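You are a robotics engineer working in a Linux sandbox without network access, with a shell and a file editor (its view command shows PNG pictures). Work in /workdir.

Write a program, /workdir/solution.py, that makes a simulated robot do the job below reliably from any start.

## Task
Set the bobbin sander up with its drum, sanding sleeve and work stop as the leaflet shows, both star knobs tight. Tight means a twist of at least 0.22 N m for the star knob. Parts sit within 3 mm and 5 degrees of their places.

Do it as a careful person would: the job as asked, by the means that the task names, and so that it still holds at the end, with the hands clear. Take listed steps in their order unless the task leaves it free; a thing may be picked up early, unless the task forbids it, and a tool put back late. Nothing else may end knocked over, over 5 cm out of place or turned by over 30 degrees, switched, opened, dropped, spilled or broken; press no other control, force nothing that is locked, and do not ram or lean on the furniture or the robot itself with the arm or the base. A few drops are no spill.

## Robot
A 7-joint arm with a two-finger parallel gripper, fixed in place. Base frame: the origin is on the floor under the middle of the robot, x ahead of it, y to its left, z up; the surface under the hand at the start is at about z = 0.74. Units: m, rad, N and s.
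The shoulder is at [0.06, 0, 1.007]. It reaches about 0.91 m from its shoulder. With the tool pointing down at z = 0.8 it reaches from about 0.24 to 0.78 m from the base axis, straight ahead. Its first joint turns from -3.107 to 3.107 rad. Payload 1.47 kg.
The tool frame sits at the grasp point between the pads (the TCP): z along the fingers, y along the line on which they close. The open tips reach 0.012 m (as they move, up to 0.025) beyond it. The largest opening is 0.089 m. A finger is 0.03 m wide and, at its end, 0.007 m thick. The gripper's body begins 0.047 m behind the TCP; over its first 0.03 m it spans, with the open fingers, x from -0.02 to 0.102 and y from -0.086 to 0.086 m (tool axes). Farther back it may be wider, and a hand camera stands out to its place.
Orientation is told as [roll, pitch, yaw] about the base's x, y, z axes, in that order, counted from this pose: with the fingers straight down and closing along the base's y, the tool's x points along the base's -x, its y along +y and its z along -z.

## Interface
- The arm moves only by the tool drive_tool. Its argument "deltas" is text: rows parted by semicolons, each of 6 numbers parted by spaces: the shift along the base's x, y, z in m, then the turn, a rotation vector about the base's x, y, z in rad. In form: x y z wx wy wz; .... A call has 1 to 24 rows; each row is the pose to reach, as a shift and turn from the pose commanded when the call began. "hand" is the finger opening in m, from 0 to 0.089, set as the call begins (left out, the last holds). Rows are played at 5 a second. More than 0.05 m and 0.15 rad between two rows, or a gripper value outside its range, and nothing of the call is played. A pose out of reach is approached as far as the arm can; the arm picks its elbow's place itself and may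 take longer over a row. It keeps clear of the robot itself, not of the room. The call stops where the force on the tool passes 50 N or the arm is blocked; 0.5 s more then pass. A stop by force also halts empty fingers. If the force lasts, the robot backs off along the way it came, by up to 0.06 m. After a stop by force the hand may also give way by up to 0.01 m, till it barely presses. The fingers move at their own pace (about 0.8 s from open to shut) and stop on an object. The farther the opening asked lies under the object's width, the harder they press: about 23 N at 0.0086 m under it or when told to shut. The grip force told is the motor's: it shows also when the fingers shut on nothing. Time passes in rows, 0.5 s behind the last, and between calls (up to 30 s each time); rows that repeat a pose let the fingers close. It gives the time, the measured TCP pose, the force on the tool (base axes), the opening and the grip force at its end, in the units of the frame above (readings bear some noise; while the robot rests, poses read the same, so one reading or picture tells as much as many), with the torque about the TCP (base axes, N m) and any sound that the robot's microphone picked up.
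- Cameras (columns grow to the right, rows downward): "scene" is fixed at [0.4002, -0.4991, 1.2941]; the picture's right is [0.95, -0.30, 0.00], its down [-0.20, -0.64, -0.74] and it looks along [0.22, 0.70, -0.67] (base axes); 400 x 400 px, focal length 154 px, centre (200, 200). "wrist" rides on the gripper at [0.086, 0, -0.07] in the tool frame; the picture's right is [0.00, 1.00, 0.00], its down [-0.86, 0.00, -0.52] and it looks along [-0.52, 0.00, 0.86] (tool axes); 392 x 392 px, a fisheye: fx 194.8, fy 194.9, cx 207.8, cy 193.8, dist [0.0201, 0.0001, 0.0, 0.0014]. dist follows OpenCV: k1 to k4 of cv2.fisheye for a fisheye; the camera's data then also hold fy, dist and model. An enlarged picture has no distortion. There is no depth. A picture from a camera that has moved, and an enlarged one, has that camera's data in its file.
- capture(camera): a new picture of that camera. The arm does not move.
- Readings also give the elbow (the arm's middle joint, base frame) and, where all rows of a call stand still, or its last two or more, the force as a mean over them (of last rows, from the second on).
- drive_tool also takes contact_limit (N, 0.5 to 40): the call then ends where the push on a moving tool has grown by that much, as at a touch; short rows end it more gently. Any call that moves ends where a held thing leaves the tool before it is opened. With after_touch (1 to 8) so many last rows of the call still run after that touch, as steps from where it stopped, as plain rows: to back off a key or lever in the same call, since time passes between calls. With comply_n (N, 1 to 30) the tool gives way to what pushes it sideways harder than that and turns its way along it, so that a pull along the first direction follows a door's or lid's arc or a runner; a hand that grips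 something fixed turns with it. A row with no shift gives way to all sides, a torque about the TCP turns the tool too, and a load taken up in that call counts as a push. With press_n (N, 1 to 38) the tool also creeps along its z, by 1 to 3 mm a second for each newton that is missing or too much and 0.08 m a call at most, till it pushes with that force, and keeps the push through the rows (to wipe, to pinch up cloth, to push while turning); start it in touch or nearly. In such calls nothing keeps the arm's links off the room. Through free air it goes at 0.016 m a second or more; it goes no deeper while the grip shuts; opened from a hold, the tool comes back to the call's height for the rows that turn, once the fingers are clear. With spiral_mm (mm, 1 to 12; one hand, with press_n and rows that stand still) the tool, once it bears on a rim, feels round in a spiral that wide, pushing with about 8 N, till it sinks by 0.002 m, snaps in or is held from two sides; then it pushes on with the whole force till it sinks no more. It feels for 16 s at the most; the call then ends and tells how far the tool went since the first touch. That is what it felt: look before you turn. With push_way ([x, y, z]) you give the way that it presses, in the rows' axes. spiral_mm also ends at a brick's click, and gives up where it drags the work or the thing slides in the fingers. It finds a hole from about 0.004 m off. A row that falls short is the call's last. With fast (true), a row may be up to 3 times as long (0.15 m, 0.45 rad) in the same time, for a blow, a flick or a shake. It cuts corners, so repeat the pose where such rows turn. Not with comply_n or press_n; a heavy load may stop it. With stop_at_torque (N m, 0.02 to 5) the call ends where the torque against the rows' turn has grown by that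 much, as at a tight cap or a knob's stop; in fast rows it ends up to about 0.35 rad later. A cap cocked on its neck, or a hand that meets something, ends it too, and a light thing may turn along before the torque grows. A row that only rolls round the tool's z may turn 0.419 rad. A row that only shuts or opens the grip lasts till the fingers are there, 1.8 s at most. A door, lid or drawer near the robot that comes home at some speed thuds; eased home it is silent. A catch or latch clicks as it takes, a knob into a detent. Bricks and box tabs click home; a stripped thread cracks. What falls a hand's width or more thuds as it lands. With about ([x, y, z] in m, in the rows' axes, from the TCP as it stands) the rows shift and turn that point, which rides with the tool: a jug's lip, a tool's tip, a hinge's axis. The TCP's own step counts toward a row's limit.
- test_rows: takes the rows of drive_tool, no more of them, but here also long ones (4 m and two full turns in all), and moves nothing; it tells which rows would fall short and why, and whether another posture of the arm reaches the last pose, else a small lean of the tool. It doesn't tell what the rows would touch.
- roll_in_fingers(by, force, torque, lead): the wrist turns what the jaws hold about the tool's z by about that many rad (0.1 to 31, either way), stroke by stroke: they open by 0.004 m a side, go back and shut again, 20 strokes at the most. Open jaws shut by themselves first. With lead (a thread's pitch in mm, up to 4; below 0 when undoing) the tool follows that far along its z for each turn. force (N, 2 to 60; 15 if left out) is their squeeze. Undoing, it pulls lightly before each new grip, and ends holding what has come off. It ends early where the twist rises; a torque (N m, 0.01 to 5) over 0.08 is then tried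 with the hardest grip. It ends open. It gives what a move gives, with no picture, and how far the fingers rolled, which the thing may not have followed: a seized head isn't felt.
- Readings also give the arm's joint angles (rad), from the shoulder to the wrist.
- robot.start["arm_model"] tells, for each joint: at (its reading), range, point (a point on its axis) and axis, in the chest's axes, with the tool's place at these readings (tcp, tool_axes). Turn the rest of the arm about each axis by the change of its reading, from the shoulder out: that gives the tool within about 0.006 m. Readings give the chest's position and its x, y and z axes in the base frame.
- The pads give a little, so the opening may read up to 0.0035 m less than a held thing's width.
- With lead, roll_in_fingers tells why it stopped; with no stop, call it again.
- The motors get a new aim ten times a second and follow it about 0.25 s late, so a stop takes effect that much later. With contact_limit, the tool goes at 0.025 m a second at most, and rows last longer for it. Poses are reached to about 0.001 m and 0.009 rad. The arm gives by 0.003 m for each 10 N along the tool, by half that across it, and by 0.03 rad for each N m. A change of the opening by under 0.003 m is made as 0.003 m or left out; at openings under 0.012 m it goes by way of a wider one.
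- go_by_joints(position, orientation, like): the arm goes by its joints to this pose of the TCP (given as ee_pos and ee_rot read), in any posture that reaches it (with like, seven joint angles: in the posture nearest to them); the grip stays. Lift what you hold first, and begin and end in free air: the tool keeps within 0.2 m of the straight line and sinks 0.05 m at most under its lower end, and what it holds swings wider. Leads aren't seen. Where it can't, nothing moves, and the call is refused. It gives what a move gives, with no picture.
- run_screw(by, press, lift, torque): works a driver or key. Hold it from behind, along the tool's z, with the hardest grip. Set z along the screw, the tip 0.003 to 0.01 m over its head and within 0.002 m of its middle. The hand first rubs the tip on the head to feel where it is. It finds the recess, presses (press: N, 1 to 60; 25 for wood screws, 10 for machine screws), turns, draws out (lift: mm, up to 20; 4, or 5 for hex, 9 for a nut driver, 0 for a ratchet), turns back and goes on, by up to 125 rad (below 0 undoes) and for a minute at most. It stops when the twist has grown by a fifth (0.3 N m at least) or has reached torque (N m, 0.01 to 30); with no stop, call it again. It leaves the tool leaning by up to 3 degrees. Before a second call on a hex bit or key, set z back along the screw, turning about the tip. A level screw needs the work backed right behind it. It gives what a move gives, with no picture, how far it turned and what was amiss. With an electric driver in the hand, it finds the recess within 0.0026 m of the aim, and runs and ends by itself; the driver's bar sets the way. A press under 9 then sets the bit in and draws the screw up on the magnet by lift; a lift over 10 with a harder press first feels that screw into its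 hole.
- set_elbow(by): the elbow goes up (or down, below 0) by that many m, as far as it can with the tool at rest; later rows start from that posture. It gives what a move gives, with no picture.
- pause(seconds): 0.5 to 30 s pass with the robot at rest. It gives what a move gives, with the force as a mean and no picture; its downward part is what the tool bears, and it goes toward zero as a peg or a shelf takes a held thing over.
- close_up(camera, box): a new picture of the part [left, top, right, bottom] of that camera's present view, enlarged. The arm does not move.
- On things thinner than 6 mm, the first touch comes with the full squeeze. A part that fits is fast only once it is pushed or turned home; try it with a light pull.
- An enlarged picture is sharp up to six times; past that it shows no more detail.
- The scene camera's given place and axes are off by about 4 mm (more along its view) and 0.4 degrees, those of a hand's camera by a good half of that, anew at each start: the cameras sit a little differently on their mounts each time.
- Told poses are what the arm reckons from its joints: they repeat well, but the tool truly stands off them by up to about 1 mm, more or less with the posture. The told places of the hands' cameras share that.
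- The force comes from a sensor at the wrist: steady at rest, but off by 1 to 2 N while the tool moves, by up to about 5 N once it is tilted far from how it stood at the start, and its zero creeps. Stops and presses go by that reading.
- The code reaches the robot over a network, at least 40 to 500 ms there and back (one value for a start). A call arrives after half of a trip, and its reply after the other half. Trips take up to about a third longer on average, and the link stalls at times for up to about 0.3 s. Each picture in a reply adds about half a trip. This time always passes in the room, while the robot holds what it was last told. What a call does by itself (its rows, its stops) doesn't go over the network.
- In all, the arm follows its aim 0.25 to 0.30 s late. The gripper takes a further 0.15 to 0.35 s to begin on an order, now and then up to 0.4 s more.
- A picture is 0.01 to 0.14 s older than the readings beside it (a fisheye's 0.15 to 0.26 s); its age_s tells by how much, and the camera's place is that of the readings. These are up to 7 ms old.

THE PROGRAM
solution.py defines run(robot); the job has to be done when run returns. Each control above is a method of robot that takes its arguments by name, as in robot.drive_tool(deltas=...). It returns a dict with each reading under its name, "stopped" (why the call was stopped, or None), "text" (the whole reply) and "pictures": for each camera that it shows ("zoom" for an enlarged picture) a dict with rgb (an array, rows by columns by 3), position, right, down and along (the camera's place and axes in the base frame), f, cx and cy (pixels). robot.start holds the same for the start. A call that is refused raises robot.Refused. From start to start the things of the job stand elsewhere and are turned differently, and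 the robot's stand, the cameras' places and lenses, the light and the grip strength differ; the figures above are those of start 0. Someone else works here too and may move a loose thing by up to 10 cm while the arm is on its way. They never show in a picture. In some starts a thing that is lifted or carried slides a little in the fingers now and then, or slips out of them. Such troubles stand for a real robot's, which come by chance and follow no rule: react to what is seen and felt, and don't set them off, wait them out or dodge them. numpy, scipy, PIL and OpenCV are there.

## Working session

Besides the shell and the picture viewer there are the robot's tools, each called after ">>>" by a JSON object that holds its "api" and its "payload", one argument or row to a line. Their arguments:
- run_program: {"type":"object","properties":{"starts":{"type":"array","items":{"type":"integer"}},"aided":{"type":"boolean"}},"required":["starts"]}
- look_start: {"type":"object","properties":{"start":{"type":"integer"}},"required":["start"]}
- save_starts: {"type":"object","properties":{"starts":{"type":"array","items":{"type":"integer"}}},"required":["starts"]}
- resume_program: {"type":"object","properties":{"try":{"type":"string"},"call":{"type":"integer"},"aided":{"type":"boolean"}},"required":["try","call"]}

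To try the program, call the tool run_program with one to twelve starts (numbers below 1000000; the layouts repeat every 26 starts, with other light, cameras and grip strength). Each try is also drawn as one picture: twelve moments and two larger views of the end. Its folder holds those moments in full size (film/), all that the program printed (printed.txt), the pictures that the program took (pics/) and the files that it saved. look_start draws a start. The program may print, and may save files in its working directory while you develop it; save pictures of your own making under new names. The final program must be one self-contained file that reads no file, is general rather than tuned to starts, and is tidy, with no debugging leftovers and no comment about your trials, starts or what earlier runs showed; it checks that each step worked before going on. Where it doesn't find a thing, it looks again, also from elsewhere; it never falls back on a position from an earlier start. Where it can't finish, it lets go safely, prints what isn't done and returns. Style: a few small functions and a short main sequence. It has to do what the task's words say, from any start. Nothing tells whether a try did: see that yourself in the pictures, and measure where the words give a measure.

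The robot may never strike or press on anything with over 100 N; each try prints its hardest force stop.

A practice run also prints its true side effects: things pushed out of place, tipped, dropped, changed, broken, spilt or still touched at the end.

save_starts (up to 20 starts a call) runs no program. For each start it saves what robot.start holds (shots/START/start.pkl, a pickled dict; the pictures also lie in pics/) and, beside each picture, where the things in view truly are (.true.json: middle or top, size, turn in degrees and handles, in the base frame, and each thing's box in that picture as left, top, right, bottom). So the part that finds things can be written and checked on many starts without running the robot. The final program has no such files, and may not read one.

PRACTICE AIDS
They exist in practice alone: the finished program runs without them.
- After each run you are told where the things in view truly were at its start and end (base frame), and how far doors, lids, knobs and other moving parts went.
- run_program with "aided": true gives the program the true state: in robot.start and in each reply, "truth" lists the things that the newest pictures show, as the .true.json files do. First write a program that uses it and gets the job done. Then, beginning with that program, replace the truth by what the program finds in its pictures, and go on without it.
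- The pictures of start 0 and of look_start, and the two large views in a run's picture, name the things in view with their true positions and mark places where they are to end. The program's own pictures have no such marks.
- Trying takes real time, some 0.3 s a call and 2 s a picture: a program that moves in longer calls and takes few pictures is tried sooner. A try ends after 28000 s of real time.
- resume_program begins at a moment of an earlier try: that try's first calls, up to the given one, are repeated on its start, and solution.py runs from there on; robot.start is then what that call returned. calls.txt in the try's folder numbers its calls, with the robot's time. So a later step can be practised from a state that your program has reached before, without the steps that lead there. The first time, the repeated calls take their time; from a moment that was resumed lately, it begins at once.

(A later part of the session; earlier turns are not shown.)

```bash
cd /workdir; cat dev/f_take.py dev/z_main.py
```

```text
# ---------------------------------------------------------------- looking round

def lookout(sander, side):
    """A pose from which the camera overlooks the bench to one side of the sander."""
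    return arm_pose(0.46, bearing(apply(sander, (0, side, 0))), 1.06, lean=0.45)


def over(bench, pose):
    """The pose from which the hand goes down to this one; its fingers are free to open and shut there."""
    heights = np.maximum(widened(bench.relief(bench.fitted), 0.008), FREE_HEIGHT)
    return within_reach(raised(pose, max(0.04, 0.005 - headroom(heights, apply(pose, hand_points(0, OPEN / 2, OPEN))))))


def overhead(bench, spot):
    """A pose from which the camera looks straight down on a spot."""
    poses = [over(bench, hand_pose(spot, bearing(spot) + facing, 0.6)) for facing in np.linspace(-2.4, 2.4, 9)]
    best = Room(bench.relief(bench.fitted)).best([(0, pose, hand_points(OPEN)) for pose in poses])
    return best[1] if best else raised(poses[4], 0.1)


def survey(arm):
    """Finds the sander, calibrates the arm and its camera on it, and takes stock of the bench."""
    for angle in (0.35, 0.9, -0.2, 0.6, 0.1):
        arm.go_home(angle)
        views = [arm.look()]
        table = table_colour(arm.wide)
        sander = spot_sander(arm.wide, table)
        if sander is None:
            continue
        above = sander[:3, 3] + 0.19 * UP
        poses = [hand_pose(above, bearing(above) + facing, lean)
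                 for facing, lean in ((0, 0.7), (1, 0), (2, 0), (0, 0), (-2, 0), (-1, 0))]
        for pose in poses + [lookout(sander, side) for side in (-0.3, 0.0, 0.27)]:
            arm.move(within_reach(pose))
            views.append(arm.look())
        fit = calibrate(views, table)
        if fit:
            arm.errors, sander = fit
            bench = Bench(table, sander, views[-3:])
            for index in (-2, -3, -1):
                bench.update(views[index], bench.spot(views[index])[0])
            return bench
    raise Trouble("the sander is not seen clearly")


def close_look(arm, bench, part, pose):
    """A resting part's pose from an enlarged picture, and how well it fits. It lies level on the nearest surface
    under it, unless the picture clearly shows it to lean."""
    view = arm.zoom(apply(pose, 1.15 * part.points))
    pose, quality = settle(view, part, pose)
    if part is KNOB and quality < 0.6:
        other, sure = likeliest(view, colour_map(view, bench.table, part.colour), part, bench.supports(part))
        pose = other if sure else pose
    gaps = apply(pose, part.points)[:, 2].min() - heights_at(bench.ground(part), apply(pose, part.bulk))
    height = pose[2, 3] - min(gaps, key=abs)
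    level, quality = refine(view, part, along_sight(view, pose, [height])[0], resting_doubt(part, pose, 0.002))
    if quality < (0.45 if part is KNOB else 0.83):
        tilted = pose
        for _ in range(2):
            tilted, better = leaning((arm.wide, view), part, tilted, (0, 0.01, 0.02))
        sunk = max(0, TABLE_Z - apply(tilted, part.points)[:, 2].min())
        if better > max(0.7, quality + 0.15) and sunk < 0.008:
            return along_sight(view, tilted, [tilted[2, 3] + sunk])[0], better
    return along_sight(view, level, [height])[0], quality


def take_stock(arm, bench):
    """Takes in what the last look shows, and gives that. While a part is missing, all that may be it is enlarged."""
    seen, guessed = bench.spot(arm.wide)
    bench.update(arm.wide, seen)
    for part, pose in guessed:
        if len(bench.known(part)) < bench.left(part):
            pose, quality = close_look(arm, bench, part, pose)
            D("guess", part, pose, quality)  #D
            if quality > 0.7:
                seen.append(Thing(part, pose))
                bench.update(arm.wide, seen)
    return seen


def search_fall(arm, bench, part, spot):
    """Looks for a washer where it fell. If it leans on something, it mirrors other colours than steel's."""
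    travel(arm, bench, overhead(bench, np.r_[spot[:2], TABLE_Z]))
    pose, quality = close_look(arm, bench, part, by_outline(arm.look(), part, bench.ground(part), spot))
    D("fall", part, pose, quality)  #D
    if quality > 0.7:
        bench.loose.append(Thing(part, pose))


def find(arm, bench, part):
    """The nearest loose part of this kind, or one that has fallen onto the sander and is in the way there. If none
    is known, the arm looks round for one."""
    for side in (-0.3, 0.27, 0.0, -0.55, 0.5):
        if not bench.known(part):
            travel(arm, bench, lookout(bench.sander, side))
            arm.look()
            take_stock(arm, bench)
    for fallen, spot in arm.falls[::-1]:
        if fallen is part is WASHER and not bench.known(part):
            search_fall(arm, bench, part, spot)
    if not bench.known(part):
        raise Trouble(f"no {part.name} is seen")
    return min(bench.known(part), key=lambda one: distance(one.pose, arm.pose) - on_plate(one.pose[:3, 3]))


# ---------------------------------------------------------------- taking a part

# The width between the pads and the opening asked for the grip (the sleeve has to stay round); then, the best first:
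# the openings for the approach, the points to grip in the part's frame, how far the pads' lowest corner goes under
# them, and the leans of the hand.
Handling = namedtuple("Handling", "width shut openings points depths leans")
HANDLING = {
    WASHER: Handling(0.054, 0.043, (0.068, 0.061), [(0, 0, 0)], (0.008, 0.002), (0.7, 0.9, 0.35, 0)),
    RING: Handling(0.0175, 0.0065, (0.034, 0.026), [(0, 0.0375, 0), (0, -0.0375, 0)], (0.002,), (0.8, 0.9, 0.35, 0)),
    DRUM: Handling(0.048, 0.039, (0.07, 0.056), [(0, 0, 0.031)], (0.015,), (0, 0.35, 0.7, 0.9)),
    SLEEVE: Handling(0.054, 0.05, (0.074, 0.062), [(0, 0, 0.031)], (0.015,), (0, 0.35, 0.7, 0.9)),
    KNOB: Handling(0.035, 0.024, (0.056, 0.045), [(0, 0, 0.006)], (0.008,), (0, 0.35, 0.7, 0.9)),
    STOP: Handling(0.038, 0.027, (0.058, 0.045), [(x, 0, 0) for x in (0, -0.025, -0.055, 0.03, 0.055)],
                   (0.007, -0.001), (0.7, 0.35, 0.9, 0)),
}
# More holds for toppled parts, each by its lean and by where the point to grip then lies in tool axes.
RIGHTING = {KNOB: ((1.1, (0, 0, 0.018)), (1.5, (0, 0, 0.016)), (-0.6, (0, 0, 0.019)), (-2.2, (-0.013, 0, 0.02))),
            DRUM: ((0.9, (0, 0, 0.0155)), (-0.7, (0, 0, 0.0155)), (1.5, (0.031, 0, 0.01)))}
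RIGHTING[SLEEVE] = RIGHTING[DRUM]
Grip = namedtuple("Grip", "hand part opening")


def pad_point(width, lean, depth):
    """The point in tool axes that lies midway across the pads, `depth` above their lowest corner."""
    sine = abs(np.sin(lean))
    run = min(0.016, depth / (2 * sine + 1e-9))
    return np.array([np.sign(lean) * (run - 0.016), 0, tip_reach(width) - (depth - run * sine) / np.cos(lean)])


def remoteness(points):
    """How far these points lie outside the belt round the arm in which the hand can take things in any way."""
    return np.maximum(np.abs(radius_of(points) - 0.54) - 0.12, 0)


def holds(part, spot):
    """The ways to hold a part at this spot, as (cost, the hand's pose in the part's frame). A work stop that lies
    crosswise and far off is only reached with the hand rolled."""
    way = HANDLING[part]
    rolls = (0, 0.15, -0.15, 0.3, -0.3, 0.45, -0.45) if part is STOP and remoteness(spot) > 0.05 else (0,)
    for point, depth, lean, roll in product(way.points, way.depths, way.leans, rolls):
        hand = hand_pose((0, 0, 0), 0, lean, roll)
        hand[:3, 3] = point + 0.022 * abs(roll) * UP - apply(hand, pad_point(way.width, lean, depth))
        yield 0.7 * way.leans.index(lean) + 3 * way.depths.index(depth) + 20 * abs(point[0]) + 8 * abs(roll), hand
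    for lean, between in RIGHTING.get(part, ()):
        hand = hand_pose((0, 0, 0), 0, lean)
        yield 2 + abs(lean), shifted(hand, way.points[0] - apply(hand, between))


def yaws(period):
    return [frame(turn=yaw * UP) for yaw in np.arange(0, 2 * np.pi - 0.01, period or np.pi / 18)]


def on_edge(thing):
    """Whether this is the work stop lying on its narrow side."""
    return thing.part is STOP and abs(thing.pose[2, 2]) < 0.8


def choose_hold(bench, thing, step):
    """The best grip for taking a thing, or None; if possible one in which it can be fitted without a regrip."""
    if on_edge(thing):
        return None
    part, pose = thing
    way = HANDLING[part]
    room = Room(bench.relief(bench.others(thing)), apply(pose, part.points)[:, 2].min())
    at_sander = step.room(bench, bench.others(thing))
    period = part.period if abs(pose[2, 2]) > 0.8 else 0
    if not period and abs(pose[2, 2]) < 0.99:
        pose = pose @ frame(turn=np.arctan2(pose[2, 1], pose[2, 0]) * UP)
    ends = [pose, pose @ frame(turn=(np.pi, 0, 0))] if part in (DRUM, SLEEVE) else [pose]
    sides = [end @ yaw for end in ends for yaw in yaws(period)]
    sides = [side for side in sides if abs(side[2, 1]) < min(abs(other[2, 1]) for other in sides) + 0.12]
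    choices = []
    for cost, hold in holds(part, pose[:3, 3]):
        fitting = step.release(bench, at_sander, hold)
        cost += min(fitting[0], 3) if fitting else 6
        for side, opening in product(sides, way.openings):
            grip = Grip(side @ hold, side, opening)
            tried = sum(np.abs(grip.hand - hand).max() < 0.25 and distance(grip.hand, hand) < 0.01
                        for hand in bench.failed_grips)
            total = cost + 1.5 * way.openings.index(opening) + 3 * tried
            choices.append((total, grip.hand, hand_points(way.width, opening), grip))
    best = room.best(choices)
    L("    hold", part.name, *([round(best[0], 2), arm_terms(best[1]), best[3][2:], round(reach_margin(best[1]), 3)] if best else ["NONE"]))  #D
    return best and best[3]


def vantage(bench, thing, step):
    """A pose from which a loose part is seen well; if possible, the one over its grip. A knob is seen from straight
    above, since at a slant it looks the same whether it stands or lies."""
    grip = thing.part is not KNOB and choose_hold(bench, thing, step)
    return over(bench, grip.hand) if grip and arm_terms(grip.hand)[4] > -0.3 else overhead(bench, thing.pose[:3, 3])


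def approach(arm, bench, step):
    """Brings the open hand over a loose part and measures where the part lies."""
    part = step.part
    for _ in range(6):
        thing = find(arm, bench, part)
        travel(arm, bench, vantage(bench, thing, step))
        arm.look()
        seen = [new for new in take_stock(arm, bench) if new.part is part and distance(new.pose, thing.pose) < 0.035]
        pose, quality = close_look(arm, bench, part, (seen[0] if seen else thing).pose)
        D("close" if seen else "unseen", part, pose, quality)  #D
        if quality > (0.45 if seen else 0.7):
            return Thing(part, pose)
        bench.forget(thing)
    raise Trouble(f"the {part.name} is not seen clearly")


def choose_drag(bench, thing):
    """The pose in which the shut fingers touch a part's top, and a short way that leads it to a better spot or tips
    it onto its face."""
    points, plate = apply(thing.pose, thing.part.bulk), bench.sander[2, 3]
    clearance = bench.clearance(bench.others(thing), plate if points[:, 2].min() > plate - 0.002 else TABLE_Z)

    def merit(way):
        gaps = np.minimum(lookup(clearance, cells(points + np.outer((0.5, 1), way)[:, None])), 0.03)
        return 2 * gaps.mean() - 0.5 * np.mean(gaps < 0.002) - remoteness(thing.pose[:3, 3] + way)

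    top = np.r_[apply(thing.pose, HANDLING[thing.part].points[0])[:2], points[:, 2].max()]
    ways, touches = circle(0.03, count=24), ((0, 0), (0.7, 0), (0.95, 0), (0, 0.3))
    if on_edge(thing):
        ways, touches = np.outer((0.03, -0.03), thing.pose[:3, 2] * (1, 1, 0)), ((0.7, 0.25), (0.95, 0.25))
    room, way, choices = Room(bench.relief(bench.others(thing))), max(ways, key=merit), []
    for facing, (lean, ahead) in product(np.arange(24) * np.pi / 12, touches):
        hand = hand_pose((0, 0, 0), facing, lean)
        hand[:3, 3] = top + ahead * way + 0.003 * UP - apply(hand, pad_point(0, lean, 0))
        choices.append((lean + 4 * ahead + room.strain(shifted(hand, way), hand_points(0)), hand, hand_points(0)))
    best = room.best(choices)
    if best is None:
        raise Trouble(f"the hand cannot get at the {thing.part.name}")
    return raised(best[1], -0.003), way


def drag_clear(arm, bench, thing):
    """Presses the shut fingers on a part that cannot be gripped as it lies, and draws it clear."""
    touch, way = choose_drag(bench, thing)
    L("    drag", arm_terms(touch), way)  #D
    travel(arm, bench, over(bench, touch))
    arm.set_fingers(0)
    arm.follow([raised(touch, 0.013), raised(touch, -0.005)], step=0.01, contact_limit=4)
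    if distance(arm.pose, touch) > 0.015:
        raise Trouble(f"the fingers touched something over the {thing.part.name}")
    arm.move(shifted(arm.pose, way), step=0.003, press_n=6, push_way=[0, 0, -1])
    arm.move(raised(arm.pose, 0.02))


def straddle(arm, bench, part, grip):
    """Lowers the open fingers round a part, and measures from there where it lies."""
    above = over(bench, grip.hand)
    if distance(arm.pose, above) > 0.01 or np.linalg.norm(turn_between(arm.pose, above)) > 0.1:
        travel(arm, bench, above)
    arm.set_fingers(grip.opening)
    arm.follow([within_reach(raised(grip.hand, 0.04)), grip.hand], contact_limit=4)
    if distance(arm.pose, grip.hand) > 0.003:
        raise Trouble(f"the fingers touched something beside the {part.name}")
    arm.look()
    pose, quality = close_look(arm, bench, part, grip.part)
    D("between", part, pose, quality)  #D
    if quality < 0.45:
        raise Trouble(f"the {part.name} is not seen between the fingers")
    return Thing(part, pose)


def reach_for(arm, bench, step):
    """Centres the open fingers on a loose part, anew if it lies otherwise than it seemed to; gives the grip. A part
    that can't be got at is drawn clear instead."""
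    thing = approach(arm, bench, step)
    while len(bench.failed_grips) < 3:
        bench.forget(thing)
        bench.loose.append(thing)
        grip = choose_hold(bench, thing, step)
        if grip is None:
            break
        bench.failed_grips.append(grip.hand)
        thing = straddle(arm, bench, step.part, grip)
        turn, shift = (thing.pose - grip.part)[:3, 2:].T
        if np.linalg.norm(shift * (1, 1, 0.5)) < 0.005 and np.linalg.norm(turn) < (0.4 if step.part is KNOB else 0.15):
            arm.move(shifted(grip.hand, shift * (1, 1, 0)), contact_limit=4)
            return grip
    bench.failed_grips.clear()
    drag_clear(arm, bench, thing)
    raise Trouble(f"the {step.part.name} had to be drawn clear")


def take(arm, bench, step):
    """Grips and lifts a loose part."""
    part, way = step.part, HANDLING[step.part]
    grip = reach_for(arm, bench, step)
    arm.set_fingers(way.shut)
    if not max(way.shut + 0.0015, way.width - 0.005) < arm.width < way.width + 0.007:
        arm.set_fingers(grip.opening)
        raise Trouble(f"the fingers did not close on the {part.name}")
    bench.failed_grips.clear()
    bench.forget(Thing(part, grip.part))
    arm.load, arm.hold = part, inverse(grip.part) @ grip.hand
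    if arm.move(within_reach(raised(arm.pose, 0.014)), step=0.007):
        raise Trouble(f"the {part.name} was not lifted")


def release(arm):
    """Opens the fingers just enough to let go."""
    arm.set_fingers(min(arm.width + 0.009, OPEN))


def leads_on(bench, step, rest, hold):
    """Whether a part that is set down in this pose stands, or else can be taken in another hold."""
    if rest[2, 2] > 0.8:
        return True
    grip = choose_hold(bench, Thing(step.part, rest), step)
    return grip and np.linalg.norm(turn_between(inverse(grip.part) @ grip.hand, hold)) > 0.3


def set_down(arm, bench, step):
    """Stands the held part on a free spot where the hand can take it in any way; if the hold does not allow that,
    the part is laid on its side."""
    part, things = step.part, bench.loose + bench.fitted
    merit = (np.minimum(lookup(bench.clearance(things), cells(SPOTS)), 0.11) - remoteness(SPOTS)
             - 0.25 * np.abs(radius_of(SPOTS) - 0.5) - 0.1 * np.linalg.norm(SPOTS - arm.position, axis=1))
    room, choices = Room(bench.relief(things)), []
    for yaw, tilt in product(yaws(0), {KNOB: (0, 0.17, 0.57, -1.6), STOP: (0,)}.get(part, part.tilts)):
        rest = yaw @ frame(turn=(0, tilt, 0))
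        rest[:3, 3] = SPOTS[merit.argmax()] - apply(rest, part.points)[:, 2].min() * UP
        hand = raised(rest @ arm.hold, 0.004)
        strain = room.strain(hand, hand_points(arm.width)) + 2 * (swing_margin(hand) < 0)
        choices.append((40 * abs(tilt) + strain, rest))
    rests = [rest for cost, rest in sorted(choices, key=lambda choice: choice[0]) if cost < np.inf]
    if not rests:
        raise Trouble(f"there is no room to set the {part.name} down")
    rest = next((rest for rest in rests if leads_on(bench, step, rest, arm.hold)), rests[0])
    travel(arm, bench, raised(rest @ arm.hold, 0.016))
    L("    setdown", arm_terms(rest @ arm.hold), rest[2, 2], rest[:3, 3]); T(arm)  #D
    arm.move(raised(rest @ arm.hold, -0.008), step=0.003, contact_limit=2)
    T(arm)  #D
    release(arm)
    T(arm)  #D
    bench.loose.append(Thing(part, rest))


# ---------------------------------------------------------------- the job

def run(robot):
    robot = Spy(robot)  #D
    arm, remaining = Arm(robot), list(STEPS)
    try:
        bench = survey(arm)
        keep(arm, bench)  #D
        while remaining:
            L("STEP", remaining[0].name)  #D
            fit(arm, bench, remaining[0])
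            remaining.pop(0)
        print("The sander is set up.")
    except MISHAPS as trouble:
        print(f"Stopped, as {trouble}. Not done:", ", ".join(step.name for step in remaining))
    with suppress(Trouble):
        arm.move(within_reach(raised(arm.pose, max(0, 1.02 - arm.position[2]))))
```

```bash
cd /workdir; cat dev/g_fit.py dev/e_moves.py; cat /tmp/cl.py; cat dev/tl.py
```

```text
# ---------------------------------------------------------------- fitting a part

TWIST = 0.4
THREAD_PITCH = 1.25

# The middle of a seat, how far over it the part is seen, and the part's axis.
Sighting = namedtuple("Sighting", "centre height axis")


class Step:
    """A step of the leaflet: a part goes down over the post with this `tip` to its `seat`, both in the sander's
    frame. The fingers let go of it `drop` above the seat."""

    def __init__(self, name, part, seat, tip, drop):
        self.name, self.part, self.seat, self.drop = name, part, frame(seat), drop
        self.entry = tip[2] + part.half[2] - seat[2]

    def room(self, bench, things):
        """The room that these things leave the hand at the seat; it works close to those on the same axis."""
        seat = bench.sander @ self.seat
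        return Room(bench.relief([thing for thing in things if np.linalg.norm((thing.pose - seat)[:2, 3]) > 0.05]))

    def release(self, bench, room, hold):
        """The best (cost, hand's pose, points, part's seat in the sander's frame, drop) for letting go from this
        hold. The wrist of a leaning hand may flip on the way, which shortens its reach."""
        lean, roll = arm_terms(hold)[4:]
        hidden = self.part is STOP and hold[0, 3] > 0.015
        if abs(roll) > 0.01 or lean < -0.01 or (self.part is KNOB and lean > 0.01) or hidden:
            return None
        points = hand_points(HANDLING[self.part].width + 0.008)
        choices = []
        for yaw in yaws(np.pi if self.part is STOP else np.pi / 9):
            hand = bench.sander @ self.seat @ yaw @ hold
            if reach_margin(raised(hand, self.entry + 0.008)) > 0.004 and swing_margin(hand) > 0:
                risk = 1.5 * (lean > 0.5 and reach_margin(raised(hand, self.entry + CARRY_GAP), flipped=True) < 0.004)
                choices += [(risk + 100 * (drop - self.drop), raised(hand, drop + 0.003), points, self.seat @ yaw, drop)
                            for drop in ((self.drop, 0.07) if self.part is WASHER else (self.drop,))]
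        return room.best(choices)


STEPS = (
    Step("lower washer", WASHER, (0, 0, -0.013), SPINDLE_TIP, 0.02),
    Step("throat ring", RING, (0, 0, -0.004), SPINDLE_TIP, 0.008),
    Step("rubber drum", DRUM, (0, 0, 0.035), SPINDLE_TIP, 0.0),
    Step("sanding sleeve", SLEEVE, (0, 0, 0.035), SPINDLE_TIP, 0.0),
    Step("upper washer", WASHER, (0, 0, 0.083), SPINDLE_TIP, 0.006),
    Step("spindle's star knob", KNOB, (0, 0, 0.0995), SPINDLE_TIP, 0.008),
    Step("work stop", STOP, (0, STUD_TIP[1], 0.011), STUD_TIP, 0.0),
    Step("stud's star knob", KNOB, (*STUD_TIP[:2], 0.0355), STUD_TIP, 0.008),
)


def squeezed(part, width):
    """The look of a part between the pads: the drum and the sleeve give in the grip."""
    if part not in (DRUM, SLEEVE):
        return part
    share = min(1, (width + 0.0003) / (2 * part.half[1]))
    scale = np.array([1 + (1 - share) / 3, share, 1])
    return Part(part.name, part.count, part.colour, [piece * scale for piece in part.pieces],
                [rims * scale for rims in part.bores])


def measure_hold(arm):
    """Brings the hold up to date from the newest look and an enlarged picture; the part may have slid."""
    part = squeezed(arm.load, arm.width)
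    expected = arm.pose @ inverse(arm.hold)
    doubt = np.array([0.002, 0.002, 0.002, 0.02, 0.02, 0.03 if arm.load.period else 1e-4])
    pads = arm.pose @ frame((0, 0, tip_reach(arm.width) - 0.01))
    slides = grid(np.linspace(-0.012, 0.012, 13), np.linspace(-0.012, 0.012, 13), np.linspace(-0.3, 0.3, 13))
    slid = best_match(arm.wide, part, np.array([pads @ frame((x, 0, z), (0, turn, 0)) @ inverse(pads) @ expected
                                                for x, z, turn in slides]))
    guesses = [refine(arm.wide, part, guess, doubt)[0] for guess in (expected, slid)]
    view = arm.zoom(np.concatenate([apply(guess, part.points) for guess in guesses]))
    (pose, quality), other = (refine(view, part, guess, doubt) for guess in guesses)
    if other[1] > quality + 0.05:
        pose, quality = other
    D("held", arm.load, pose, quality, expected)  #D
    if quality < 0.5:
        raise Trouble(f"the {part.name} is not seen in the fingers")
    arm.hold = inverse(pose) @ arm.pose


def line_up(arm, bench, seat, height):
    """Steers the held part to `height` over its seat; gives the hand's pose with the part seated."""
    for _ in range(4):
        sander = sander_in(arm.look(), bench.sander)
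        measure_hold(arm)
        seated = sander @ seat @ arm.hold
        miss = np.linalg.norm((arm.pose @ inverse(arm.hold) - sander @ seat)[:2, 3])
        turn = np.linalg.norm(turn_between(arm.pose, seated))
        L("    line_up", round(miss * 1000, 2), round(turn, 3), (sander - bench.sander)[:3, 3] * 1000)  #D
        if miss < 0.0007 and turn < 0.02:
            break
        arm.move(raised(seated, height), contact_limit=4)
    return seated


def lower(arm, goal):
    """Lowers the hand by feel to a pose. Where the part catches on an edge, it tries again a little to each side.
    Tells whether it got down."""
    pattern = np.r_[[(0, 0, 0)], circle(0.001, count=6)[[0, 3, 1, 4, 2, 5]], circle(0.002, count=9)]
    tries = 0
    while tries < len(pattern):
        aim, before = shifted(goal, pattern[tries]), arm.position[2]
        if tries:
            arm.follow([raised(arm.pose, 0.002), raised(aim, before + 0.002 - aim[2, 3])])
        arm.move(aim, step=0.01, contact_limit=4)
        L("    left", round(1000 * (arm.position[2] - goal[2, 3]), 1), "try", tries, arm.reading["wrist_force"])  #D
        if arm.position[2] < goal[2, 3] + 0.004:
            return True
        goal, tries = (aim, 0) if arm.position[2] < before - 0.004 else (goal, tries + 1)
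    return False


def put_on(arm, bench, step):
    """Carries the held part to the sander, lowers it over its post and lets go."""
    room = step.room(bench, bench.loose + bench.fitted)
    choice = step.release(bench, room, arm.hold)
    if choice is None:
        raise Trouble(f"the {step.name} needs another hold")
    seat, drop = choice[3:]
    hover = step.entry + 0.008
    travel(arm, bench, within_reach(raised(bench.sander @ seat @ arm.hold, step.entry + CARRY_GAP)))
    for _ in range(2):
        seated = line_up(arm, bench, seat, hover)
        if headroom(room.heights, arm_points(raised(seated, drop + 0.006), hand_points(arm.width))) < 0:
            raise Trouble(f"the {step.name} has slid too far in the fingers")
        if step.part is RING and lower(arm, raised(seated, 0.018)):
            seated = line_up(arm, bench, seat, 0.018)
            seated = shifted(seated, globals().get("ERR", (0, 0, 0)))  #D
        if lower(arm, raised(seated, drop - 0.001)):
            D("lowered", step.part, arm.pose @ inverse(arm.hold), 0, look=arm)  #D
            return release(arm)
        arm.move(raised(seated, hover), step=0.01)
    raise Trouble(f"the {step.name} does not go on")


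def seen_at(view, table, step, seat):
    """What an enlarged picture of its seat shows of a step's part; None if it is not there."""
    part = SUNK_RING if step.part is RING else step.part
    doubt = np.array([0.001, 0.001, 0.003, 0.005, 0.005, 0.1 if part.period else 1e-4])
    guesses = [seat] if part is not KNOB else [raised(seat, z) @ frame(turn=yaw * UP)
                                               for z in (0, step.drop) for yaw in (-0.39, -0.13, 0.13, 0.39)]
    pose, quality = max((refine(view, part, guess, doubt) for guess in guesses), key=lambda fit: fit[1])
    points, normals = contour(view, Part(part.name, 1, part.colour, part.pieces, []), pose)
    colour = lookup(colour_map(view, table, part.colour), view.project(apply(pose, points)) - 8 * normals).mean()
    D("check", step.part, pose, quality, seat); L("    colour", round(colour, 2))  #D
    tilted, better = leaning([view], RING, seat) if step.part is RING else (pose, 0)
    L("    tilted", tilted[:3, 3] - seat[:3, 3], np.degrees(tilted[:2, 2]), better) if better else 0  #D
    unlike = max(quality, better) < (0.52 if step.part in (RING, STOP) else 0.3) or quality + colour < 1.1
    if unlike or colour < 0.3 or np.linalg.norm(((tilted if better > quality else pose) - seat)[:2, 3]) > 0.005:
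        return None
    askew = better > quality + 0.03 and tilted[2, 2] < np.cos(0.07)
    return Sighting(seat[:3, 3], (tilted if askew else pose)[2, 3] - seat[2, 3], tilted[:3, 2])


def inspect(arm, bench, step):
    """Looks at a step's place from above, and from another side if its part does not show."""
    centre = apply(bench.sander, step.seat[:3, 3])
    for facing in bearing(centre) + np.array([0, 0.6]):
        travel(arm, bench, within_reach(hand_pose((*centre[:2], bench.sander[2, 3] + 0.165), facing)))
        seat = sander_in(arm.look(), bench.sander) @ step.seat
        view = arm.zoom(apply(seat, np.r_[step.part.points, 1.5 * step.part.points]))
        sighting = seen_at(view, bench.table, step, seat)
        if sighting:
            return sighting
        take_stock(arm, bench)


def press_home(arm, bench, step, sighting):
    """Presses the higher side of the ring down into its recess with the shut fingers."""
    centre = sighting.centre + step.part.half[2] * UP
    side = np.arctan2(-sighting.axis[1], -sighting.axis[0])
    facing = min(side + np.pi / 2, side - np.pi / 2, key=lambda angle: abs(wrap(angle - bearing(centre))))
    hand = hand_pose((0, 0, 0), facing, 0.8)
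    hand[:3, 3] = centre - apply(hand, pad_point(0, 0.8, 0))
    outward = np.array([np.cos(side), np.sin(side), 0])
    over_it, on_it, home = (shifted(hand, radius * outward + z * UP)
                            for radius, z in ((0.042, 0.1), (0.042, 0.012), (0.037, -0.003)))
    travel(arm, bench, raised(over_it, 0.03))
    arm.set_fingers(0)
    arm.follow([on_it, home], step=0.01, contact_limit=8)
    arm.follow([on_it, over_it])


def tighten(arm, bench, step, sighting):
    """Screws a knob down in half turns, till the twist has twice risen to TWIST."""
    centre, height, _ = sighting
    angle = bearing(centre)
    first = np.pi / 2
    if step.seat[1, 3]:
        spindle = bench.sander[:2, 3] - centre[:2]
        first = np.clip(wrap(np.arctan2(spindle[1], spindle[0]) - angle) + np.pi + 0.8, first, 2.9)
    travel(arm, bench, hand_pose(centre + 0.07 * UP, angle + first))
    arm.set_fingers(0.054)
    grip = hand_pose(centre + (height + 0.023) * UP, angle + first)
    arm.move(grip, step=0.01, contact_limit=4)
    if distance(arm.pose, grip) > 0.004:
        raise Trouble(f"the fingers touched something beside the {step.name}")
    for _ in range(24):
        stops = 0
        while "torque asked" in (arm.call("roll_in_fingers", by=np.pi, torque=TWIST, lead=THREAD_PITCH) or ""):
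            stops += 1
            if stops == 2:
                L("    strokes", _)  #D
                return
        height = max(0, height - THREAD_PITCH / 2000)
        arm.follow([hand_pose(centre + (height + 0.023) * UP, angle + facing)
                    for facing in np.linspace(arm_terms(arm.pose)[3], first, 4)], hand=0.054)
    raise Trouble(f"the {step.name} does not get tight")


def carry_out(arm, bench, step, afresh):
    """One attempt at a step. After a mishap it first looks whether the part has got onto its post."""
    sighting = None if afresh else inspect(arm, bench, step)
    if not sighting:
        take(arm, bench, step)
        put_on(arm, bench, step)
        sighting = inspect(arm, bench, step)
    if sighting and step.part in (RING, KNOB):
        (press_home if step.part is RING else tighten)(arm, bench, step, sighting)
        sighting = inspect(arm, bench, step)
    if not sighting or sighting.height > 0.005:
        raise Trouble(f"the {step.name} is not on its seat")


def let_go(arm, bench, step):
    """Frees the hand after a mishap: a part that it still holds is stood on the table."""
    try:
        if arm.load:
            set_down(arm, bench, step)
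    except MISHAPS as trouble:
        print(f"Setting down was cut short, as {trouble}.")
        if arm.load:
            arm.load = None
            arm.move(raised(arm.pose, -0.2), step=0.005, contact_limit=3)
            release(arm)


def fit(arm, bench, step):
    """Does a step of the leaflet, with fresh attempts after mishaps."""
    for attempt in range(20):
        try:
            carry_out(arm, bench, step, attempt == 0)
            bench.fitted.append(Thing(step.part, bench.sander @ step.seat))
            bench.forget(bench.fitted[-1])
            return
        except MISHAPS as trouble:
            print(f"Trying again, as {trouble}.")
            L("TROUBLE", trouble); T(arm)  #D
            let_go(arm, bench, step)
    raise Trouble(f"the {step.name} could not be fitted")




# ---------------------------------------------------------------- keeping clear

FREE_HEIGHT = TABLE_Z + 0.105
CARRY_GAP = 0.02


def widened(heights, gap):
    """A map of heights with all that stands on the table made wider by `gap`."""
    size = 2 * round(gap / CELL) + 1
    return cv2.dilate(heights, cv2.getStructuringElement(cv2.MORPH_ELLIPSE, (size, size)))


def headroom(heights, points):
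    """How far the lowest of these points lies above a map of heights."""
    return (points[:, 2] - heights_at(heights, points)).min()


class Room:
    """Judges poses of the hand by the arm's reach and by the room that they leave to what stands above `floor`."""

    def __init__(self, heights, floor=TABLE_Z):
        self.heights, self.tight = heights, widened(heights, 0.002)
        self.layers = [widened(heights, gap) + gap * (widened(heights, gap) > floor + 0.003)
                       for gap in (0.006, 0.012, 0.02)]

    def strain(self, pose, points):
        """0 for an easy pose, more for an awkward one, and infinite for one that cannot be taken."""
        outer, inner = reach_margin(pose), body_margin(pose)
        if min(outer, inner) < 0.004 or pose[2, 2] > -0.55:
            return np.inf
        facing, points = arm_terms(pose)[3], arm_points(pose, points)
        if abs(facing) > 2.6 or headroom(self.tight, points) < 0.0005:
            return np.inf
        cramped = sum(cost for cost, layer in zip((2, 1, 0.3), self.layers) if headroom(layer, points) < 0)
        return cramped + 0.2 * facing ** 2 + ramp(outer, 0.02, 0.004) + ramp(inner, 0.075, 0.004)

    def best(self, choices):
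        """Of (cost, pose, points, anything more), the one of least cost and strain; None if none can be taken."""
        best, least = None, np.inf
        for choice in sorted(choices, key=lambda choice: choice[0]):
            if choice[0] >= least:
                break
            total = choice[0] + self.strain(*choice[1:3])
            if total < least:
                best, least = choice, total
        return best


def route(start, goal, points, heights, loaded):
    """Poses that lead round the arm's base from start to goal, with the points above the map of heights.
    A `loaded` hand rises no earlier than it has to, and leans less where the arm would swing."""
    first, last = arm_terms(start), arm_terms(goal)
    count = int(np.linalg.norm((last - first) / (0.018, 0.018 / max(first[0], last[0]), 0.1, 0.1, 0.1, 0.1))) + 2
    routes = []
    for bow in (0, 0.04, 0.08, 0.12) if count > 8 else (0,):
        terms = np.linspace(first, last, count)
        terms[:, 0] -= np.clip(terms[:, 0] - 0.38, 0, bow * np.sqrt(np.abs(np.sin(np.linspace(0, np.pi, count)))))
        if loaded:
            terms[1:-1, 2] = min(first[2], last[2])
            for term in terms[1:]:
                while swing_margin(arm_pose(*term)) < 0:
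                    term[4] -= 0.02
        needed = np.pad([term[2] - headroom(heights, arm_points(arm_pose(*term), points)) for term in terms], 1)
        terms[:, 2] = np.max([terms[:, 2], needed[:-2], needed[1:-1], needed[2:]], axis=0)
        cost = terms[:, 2].mean() + 0.15 * bow
        routes.append((cost, [within_reach(arm_pose(*term)) for term in terms]))
    return min(routes, key=lambda choice: choice[0])[1]


def fly(arm, heights, goal):
    """Lifts and opens the empty hand and takes it to a pose, above the height of all loose parts, since they may
    have been moved. Tells why it stopped short, or None."""
    poses = route(arm.pose, goal, hand_points(arm.width, OPEN), np.maximum(heights, FREE_HEIGHT), False)
    stopped = arm.width < OPEN - 0.003 and arm.move(poses[0])
    return stopped or arm.follow(poses + [goal], hand=OPEN)


def travel(arm, bench, goal):
    """Takes the hand to a pose in free air. A held part is carried slowly and low, so that it can't fall far, but
    with room to slide. An empty hand goes by way of the home pose if the joints have wound up or it stops short."""
    heights = widened(bench.relief(bench.loose + bench.fitted), 0.016) + (CARRY_GAP if arm.load else 0.012)
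    if arm.load:
        points = np.r_[hand_points(arm.width), apply(inverse(arm.hold), arm.load.bulk)]
        stopped = arm.follow(route(arm.pose, goal, points, heights, True) + [goal], contact_limit=10)
    else:
        stopped = max(abs(arm.reading["joint angles"][joint]) for joint in (2, 4)) > 1.1 or fly(arm, heights, goal)
        if stopped:
            fly(arm, heights, arm_pose(0.45, bearing(arm.position), 1.1, lean=0.7))
            with suppress(Trouble):
                if arm.position[2] > 1.0:
                    arm.go_home(bearing(arm.position))
            stopped = fly(arm, heights, goal)
    if stopped:
        raise Trouble(f"the arm stopped on its way: {stopped}")
# close_look on stored pictures of level parts, from disturbed guesses
import sys,types,collections
exec(open('/workdir/dev/tl.py').read().replace('/workdir/dev',sys.argv[1]))
np.set_printoptions(precision=4,suppress=True,linewidth=200)
want=sys.argv[2].split(','); N=int(sys.argv[3]); res=collections.Counter(); qs=collections.defaultdict(list); t0=time.time()
for d in sorted(sum([glob.glob('/workdir/runs/'+g) for g in sys.argv[4:]],[])):
    if not os.path.exists(d+'/data.pkl'): continue
    B=bench_of(d); done=set()
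    for f in sorted(glob.glob(d+'/note*.pkl')):
        q=pickle.load(open(f,'rb')); t=q['true']; n=int(re.findall(r'note(\d+)',f)[0])
        if q['tag'] not in('close','between','unseen') or not t or t['tilt']>1 or q['part'].split()[-1] not in want: continue
        if np.linalg.norm((q['pose'][:3,3]-t['centre'])[:2])>0.004 or (q['tag']=='between' and q['quality']<0.2): continue
        key=(q['tag'],q['part'],tuple(np.round(t['centre'],2)))
        if key in done: continue
        done.add(key); part=PARTS[q['part']]
        z=load(d,n); k=n-1
        while not os.path.exists(d+'/pic%03d.pkl'%k) or load(d,k).dist is None: k-=1
        arm=types.SimpleNamespace(zoom=lambda p:z,wide=load(d,k))
        base=frame(np.r_[q['pose'][:2,3],t['centre'][2]],np.arctan2(q['pose'][1,0],q['pose'][0,0])*UP) if q['pose'][2,2]>0.99 and q['quality']>0.5 else tpose(t)
        ref=max((refine(z,part,shifted(base,o),resting_doubt(part,base,0.002)) for o in np.r_[[(0,0,0)],circle(0.0012,count=6)]),key=lambda x:x[1])
        refp=along_sight(z,ref[0],[t['centre'][2]])[0]
        rng=np.random.default_rng(n)
        for i in range(N):
            g=shifted(refp,np.r_[rng.normal(0,0.0012,2),0]); g=along_sight(z,g,[g[2,3]+rng.normal(0,0.002 if part in (WASHER,RING) else 0.0005)])[0]
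            p,qq=close_look(arm,B,part,g); e=p[:3,3]-refp[:3,3]
            out='tilt' if abs(p[2,2])<0.995 else 'height' if abs(e[2])>0.003 else 'off' if np.linalg.norm(e[:2])>0.001 else 'lowq' if qq<0.45 else 'ok'
            res[q['part'],out]+=1; qs[q['part']].append(qq)
            if out!='ok': print(d.split('/')[-1],n,q['tag'],q['part'],out,np.round(e*1000,1),round(qq,2),'ref',round(ref[1],2),'from',np.round((g-refp)[:3,3]*1000,1),flush=True)
print(sorted(res.items()),round(time.time()-t0)); print({k:np.percentile(v,[0,2,10,50]).round(2) for k,v in qs.items()})
import pickle,glob,json,os,re,time
from PIL import Image, ImageDraw
_src=''.join(open('/workdir/dev/'+f).read() for f in sorted(os.listdir('/workdir/dev')) if re.match(r'[a-y]_.*\.py$',f))
exec(compile(_src,'src','exec'))
np.set_printoptions(precision=2,suppress=True,linewidth=200)
CAMT=None
def loadpic(f):
    p=json.load(open(f[:-4]+'.json')); p['rgb']=np.array(Image.open(f).convert('RGB')); return p
def runviews(d):
    """views of a run in order, with readings and truth"""
    fs=[f for f in sorted(glob.glob(d+'/pics/*.png'),key=lambda f:int(os.path.basename(f).split('_')[0])) if not os.path.basename(f).startswith('000')]
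    ps=sorted(glob.glob(d+'/pic*.pkl'),key=lambda f:int(re.findall(r'(\d+)\.pkl',f)[0])); data=pickle.load(open(d+'/data.pkl','rb')); out={}
    assert len(fs)==len(ps),(len(fs),len(ps))
    for f,p in zip(fs,ps):
        q=pickle.load(open(p,'rb')); r=q['reading']
        H=frame(r['ee_pos'],Rotation.from_euler('xyz',r['ee_rot']).as_matrix()@DOWN)
        v=View(loadpic(f),data['mount'],H,r['grip_width']); v.truth=q['truth']; v.file=f; v.call=int(re.findall(r'(\d+)\.pkl',p)[0])
        out[int(os.path.basename(f).split('_')[0])]=v
    return out,data
NAMES={'drum washer':WASHER,'throat ring':RING,'rubber drum':DRUM,'sanding sleeve':SLEEVE,'star knob':KNOB,'work stop':STOP}
def tpose(t): return frame(t['centre'],np.radians(t['yaw']+(90 if t['name']=='work stop' else 0))*UP)
def draw(v,items,k=2,text=''):
    im=Image.fromarray(v.rgb.astype(np.uint8)).resize((len(v.rgb)*k,)*2,Image.BICUBIC); D=ImageDraw.Draw(im)
    for part,pose,*c in items:
        p,n=contour(v,part,pose)
        for u in v.project(apply(pose,p))*k: D.rectangle([u[0]-.5,u[1]-.5,u[0]+.5,u[1]+.5],fill=c[0] if c else (0,255,0))
    D.text((2,2),text,fill=(255,255,0)); return im
def sheet(ims,cols,f='/tmp/a.png',size=None):
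    if size: ims=[i.resize((size,size),Image.LANCZOS) for i in ims]
    w=ims[0].size[0]; M=Image.new('RGB',(w*cols,w*((len(ims)+cols-1)//cols)))
    for i,im in enumerate(ims): M.paste(im,(i%cols*w,i//cols*w))
    M.save(f)
def tilt(T): return np.degrees(T[:2,2])
def hand_from(p):
    axes=np.array([p['right'],p['down'],p['along']]).T
    cam=frame([0.086,0,-0.07],Rotation.from_matrix(np.array([[0,1,0],[-0.857,0,-0.515],[-0.515,0,0.857]]).T).as_matrix())
    return frame(p['position'],Rotation.from_matrix(axes).as_matrix())@inverse(cam)
def views006(s):
    d=f'/workdir/runs/006_start{s}'; data=pickle.load(open(d+'/data.pkl','rb')); out=[]
    for f in sorted(glob.glob(d+'/pics/*_wrist.png'))[1:]:
        p=loadpic(f); v=View(p,data['mount'],hand_from(p),0.0887); v.file=f; out.append(v)
    return out,data

def heading(pose): return np.arctan2(-pose[0, 1], pose[1, 1])
def L(*a): pass
def D(*a,**k): pass
def load(d,n):
    """view number n of a run"""
    if not d.startswith('/'): d='/workdir/runs/'+d
    q=pickle.load(open(d+'/pic%03d.pkl'%n,'rb')); r=q['reading']; p=q['pic']; p['rgb']=cv2.imdecode(p['rgb'],1)
    data=pickle.load(open(d+'/data.pkl','rb')) if os.path.exists(d+'/data.pkl') else dict(mount=np.eye(4))
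    import types
    model=data.get('model') or pickle.load(open('/workdir/shots/0/start.pkl','rb'))['arm_model']
    arm=Arm(types.SimpleNamespace(start=dict(r,arm_model=model)))
    if q['camera']=='wrist': arm.errors=data['errors'] if 'errors' in data else np.r_[np.zeros(7),data['mount'][:3,3],Rotation.from_matrix(data['mount'][:3,:3]).as_rotvec()]
    v=View(p,arm); v.truth=q['truth']; v.data=data; v.reading=r
    return v
def bench_of(d):
    if not d.startswith('/'): d='/workdir/runs/'+d
    data=pickle.load(open(d+'/data.pkl','rb')); B=Bench.__new__(Bench)
    B.table,B.sander,B.top,B.leaflet,B.loose,B.fitted=data['table'],data['S'],data['top'].astype(np.float32),data['leaflet'],[],[]
    B.board,B.failed_grips=data.get('board'),[]
    return B
PARTS={p.name:p for p in LOOSE}
def final_view(run,n,B,errors,width=0.0887):
    """picture n of a run of the tidy program, with the camera's mount from `errors`"""
    import types
    f=glob.glob(f'/workdir/runs/{run}/pics/{n:03d}_*.png')[0]; p=loadpic(f)
    arm=types.SimpleNamespace(told=hand_from(p) if p.get('model') else hand_from(loadpic(glob.glob(f'/workdir/runs/{run}/pics/{n-1:03d}_*.png')[0])),motions=np.zeros((7,6)),width=width,errors=errors)
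    return View(p,arm)
```

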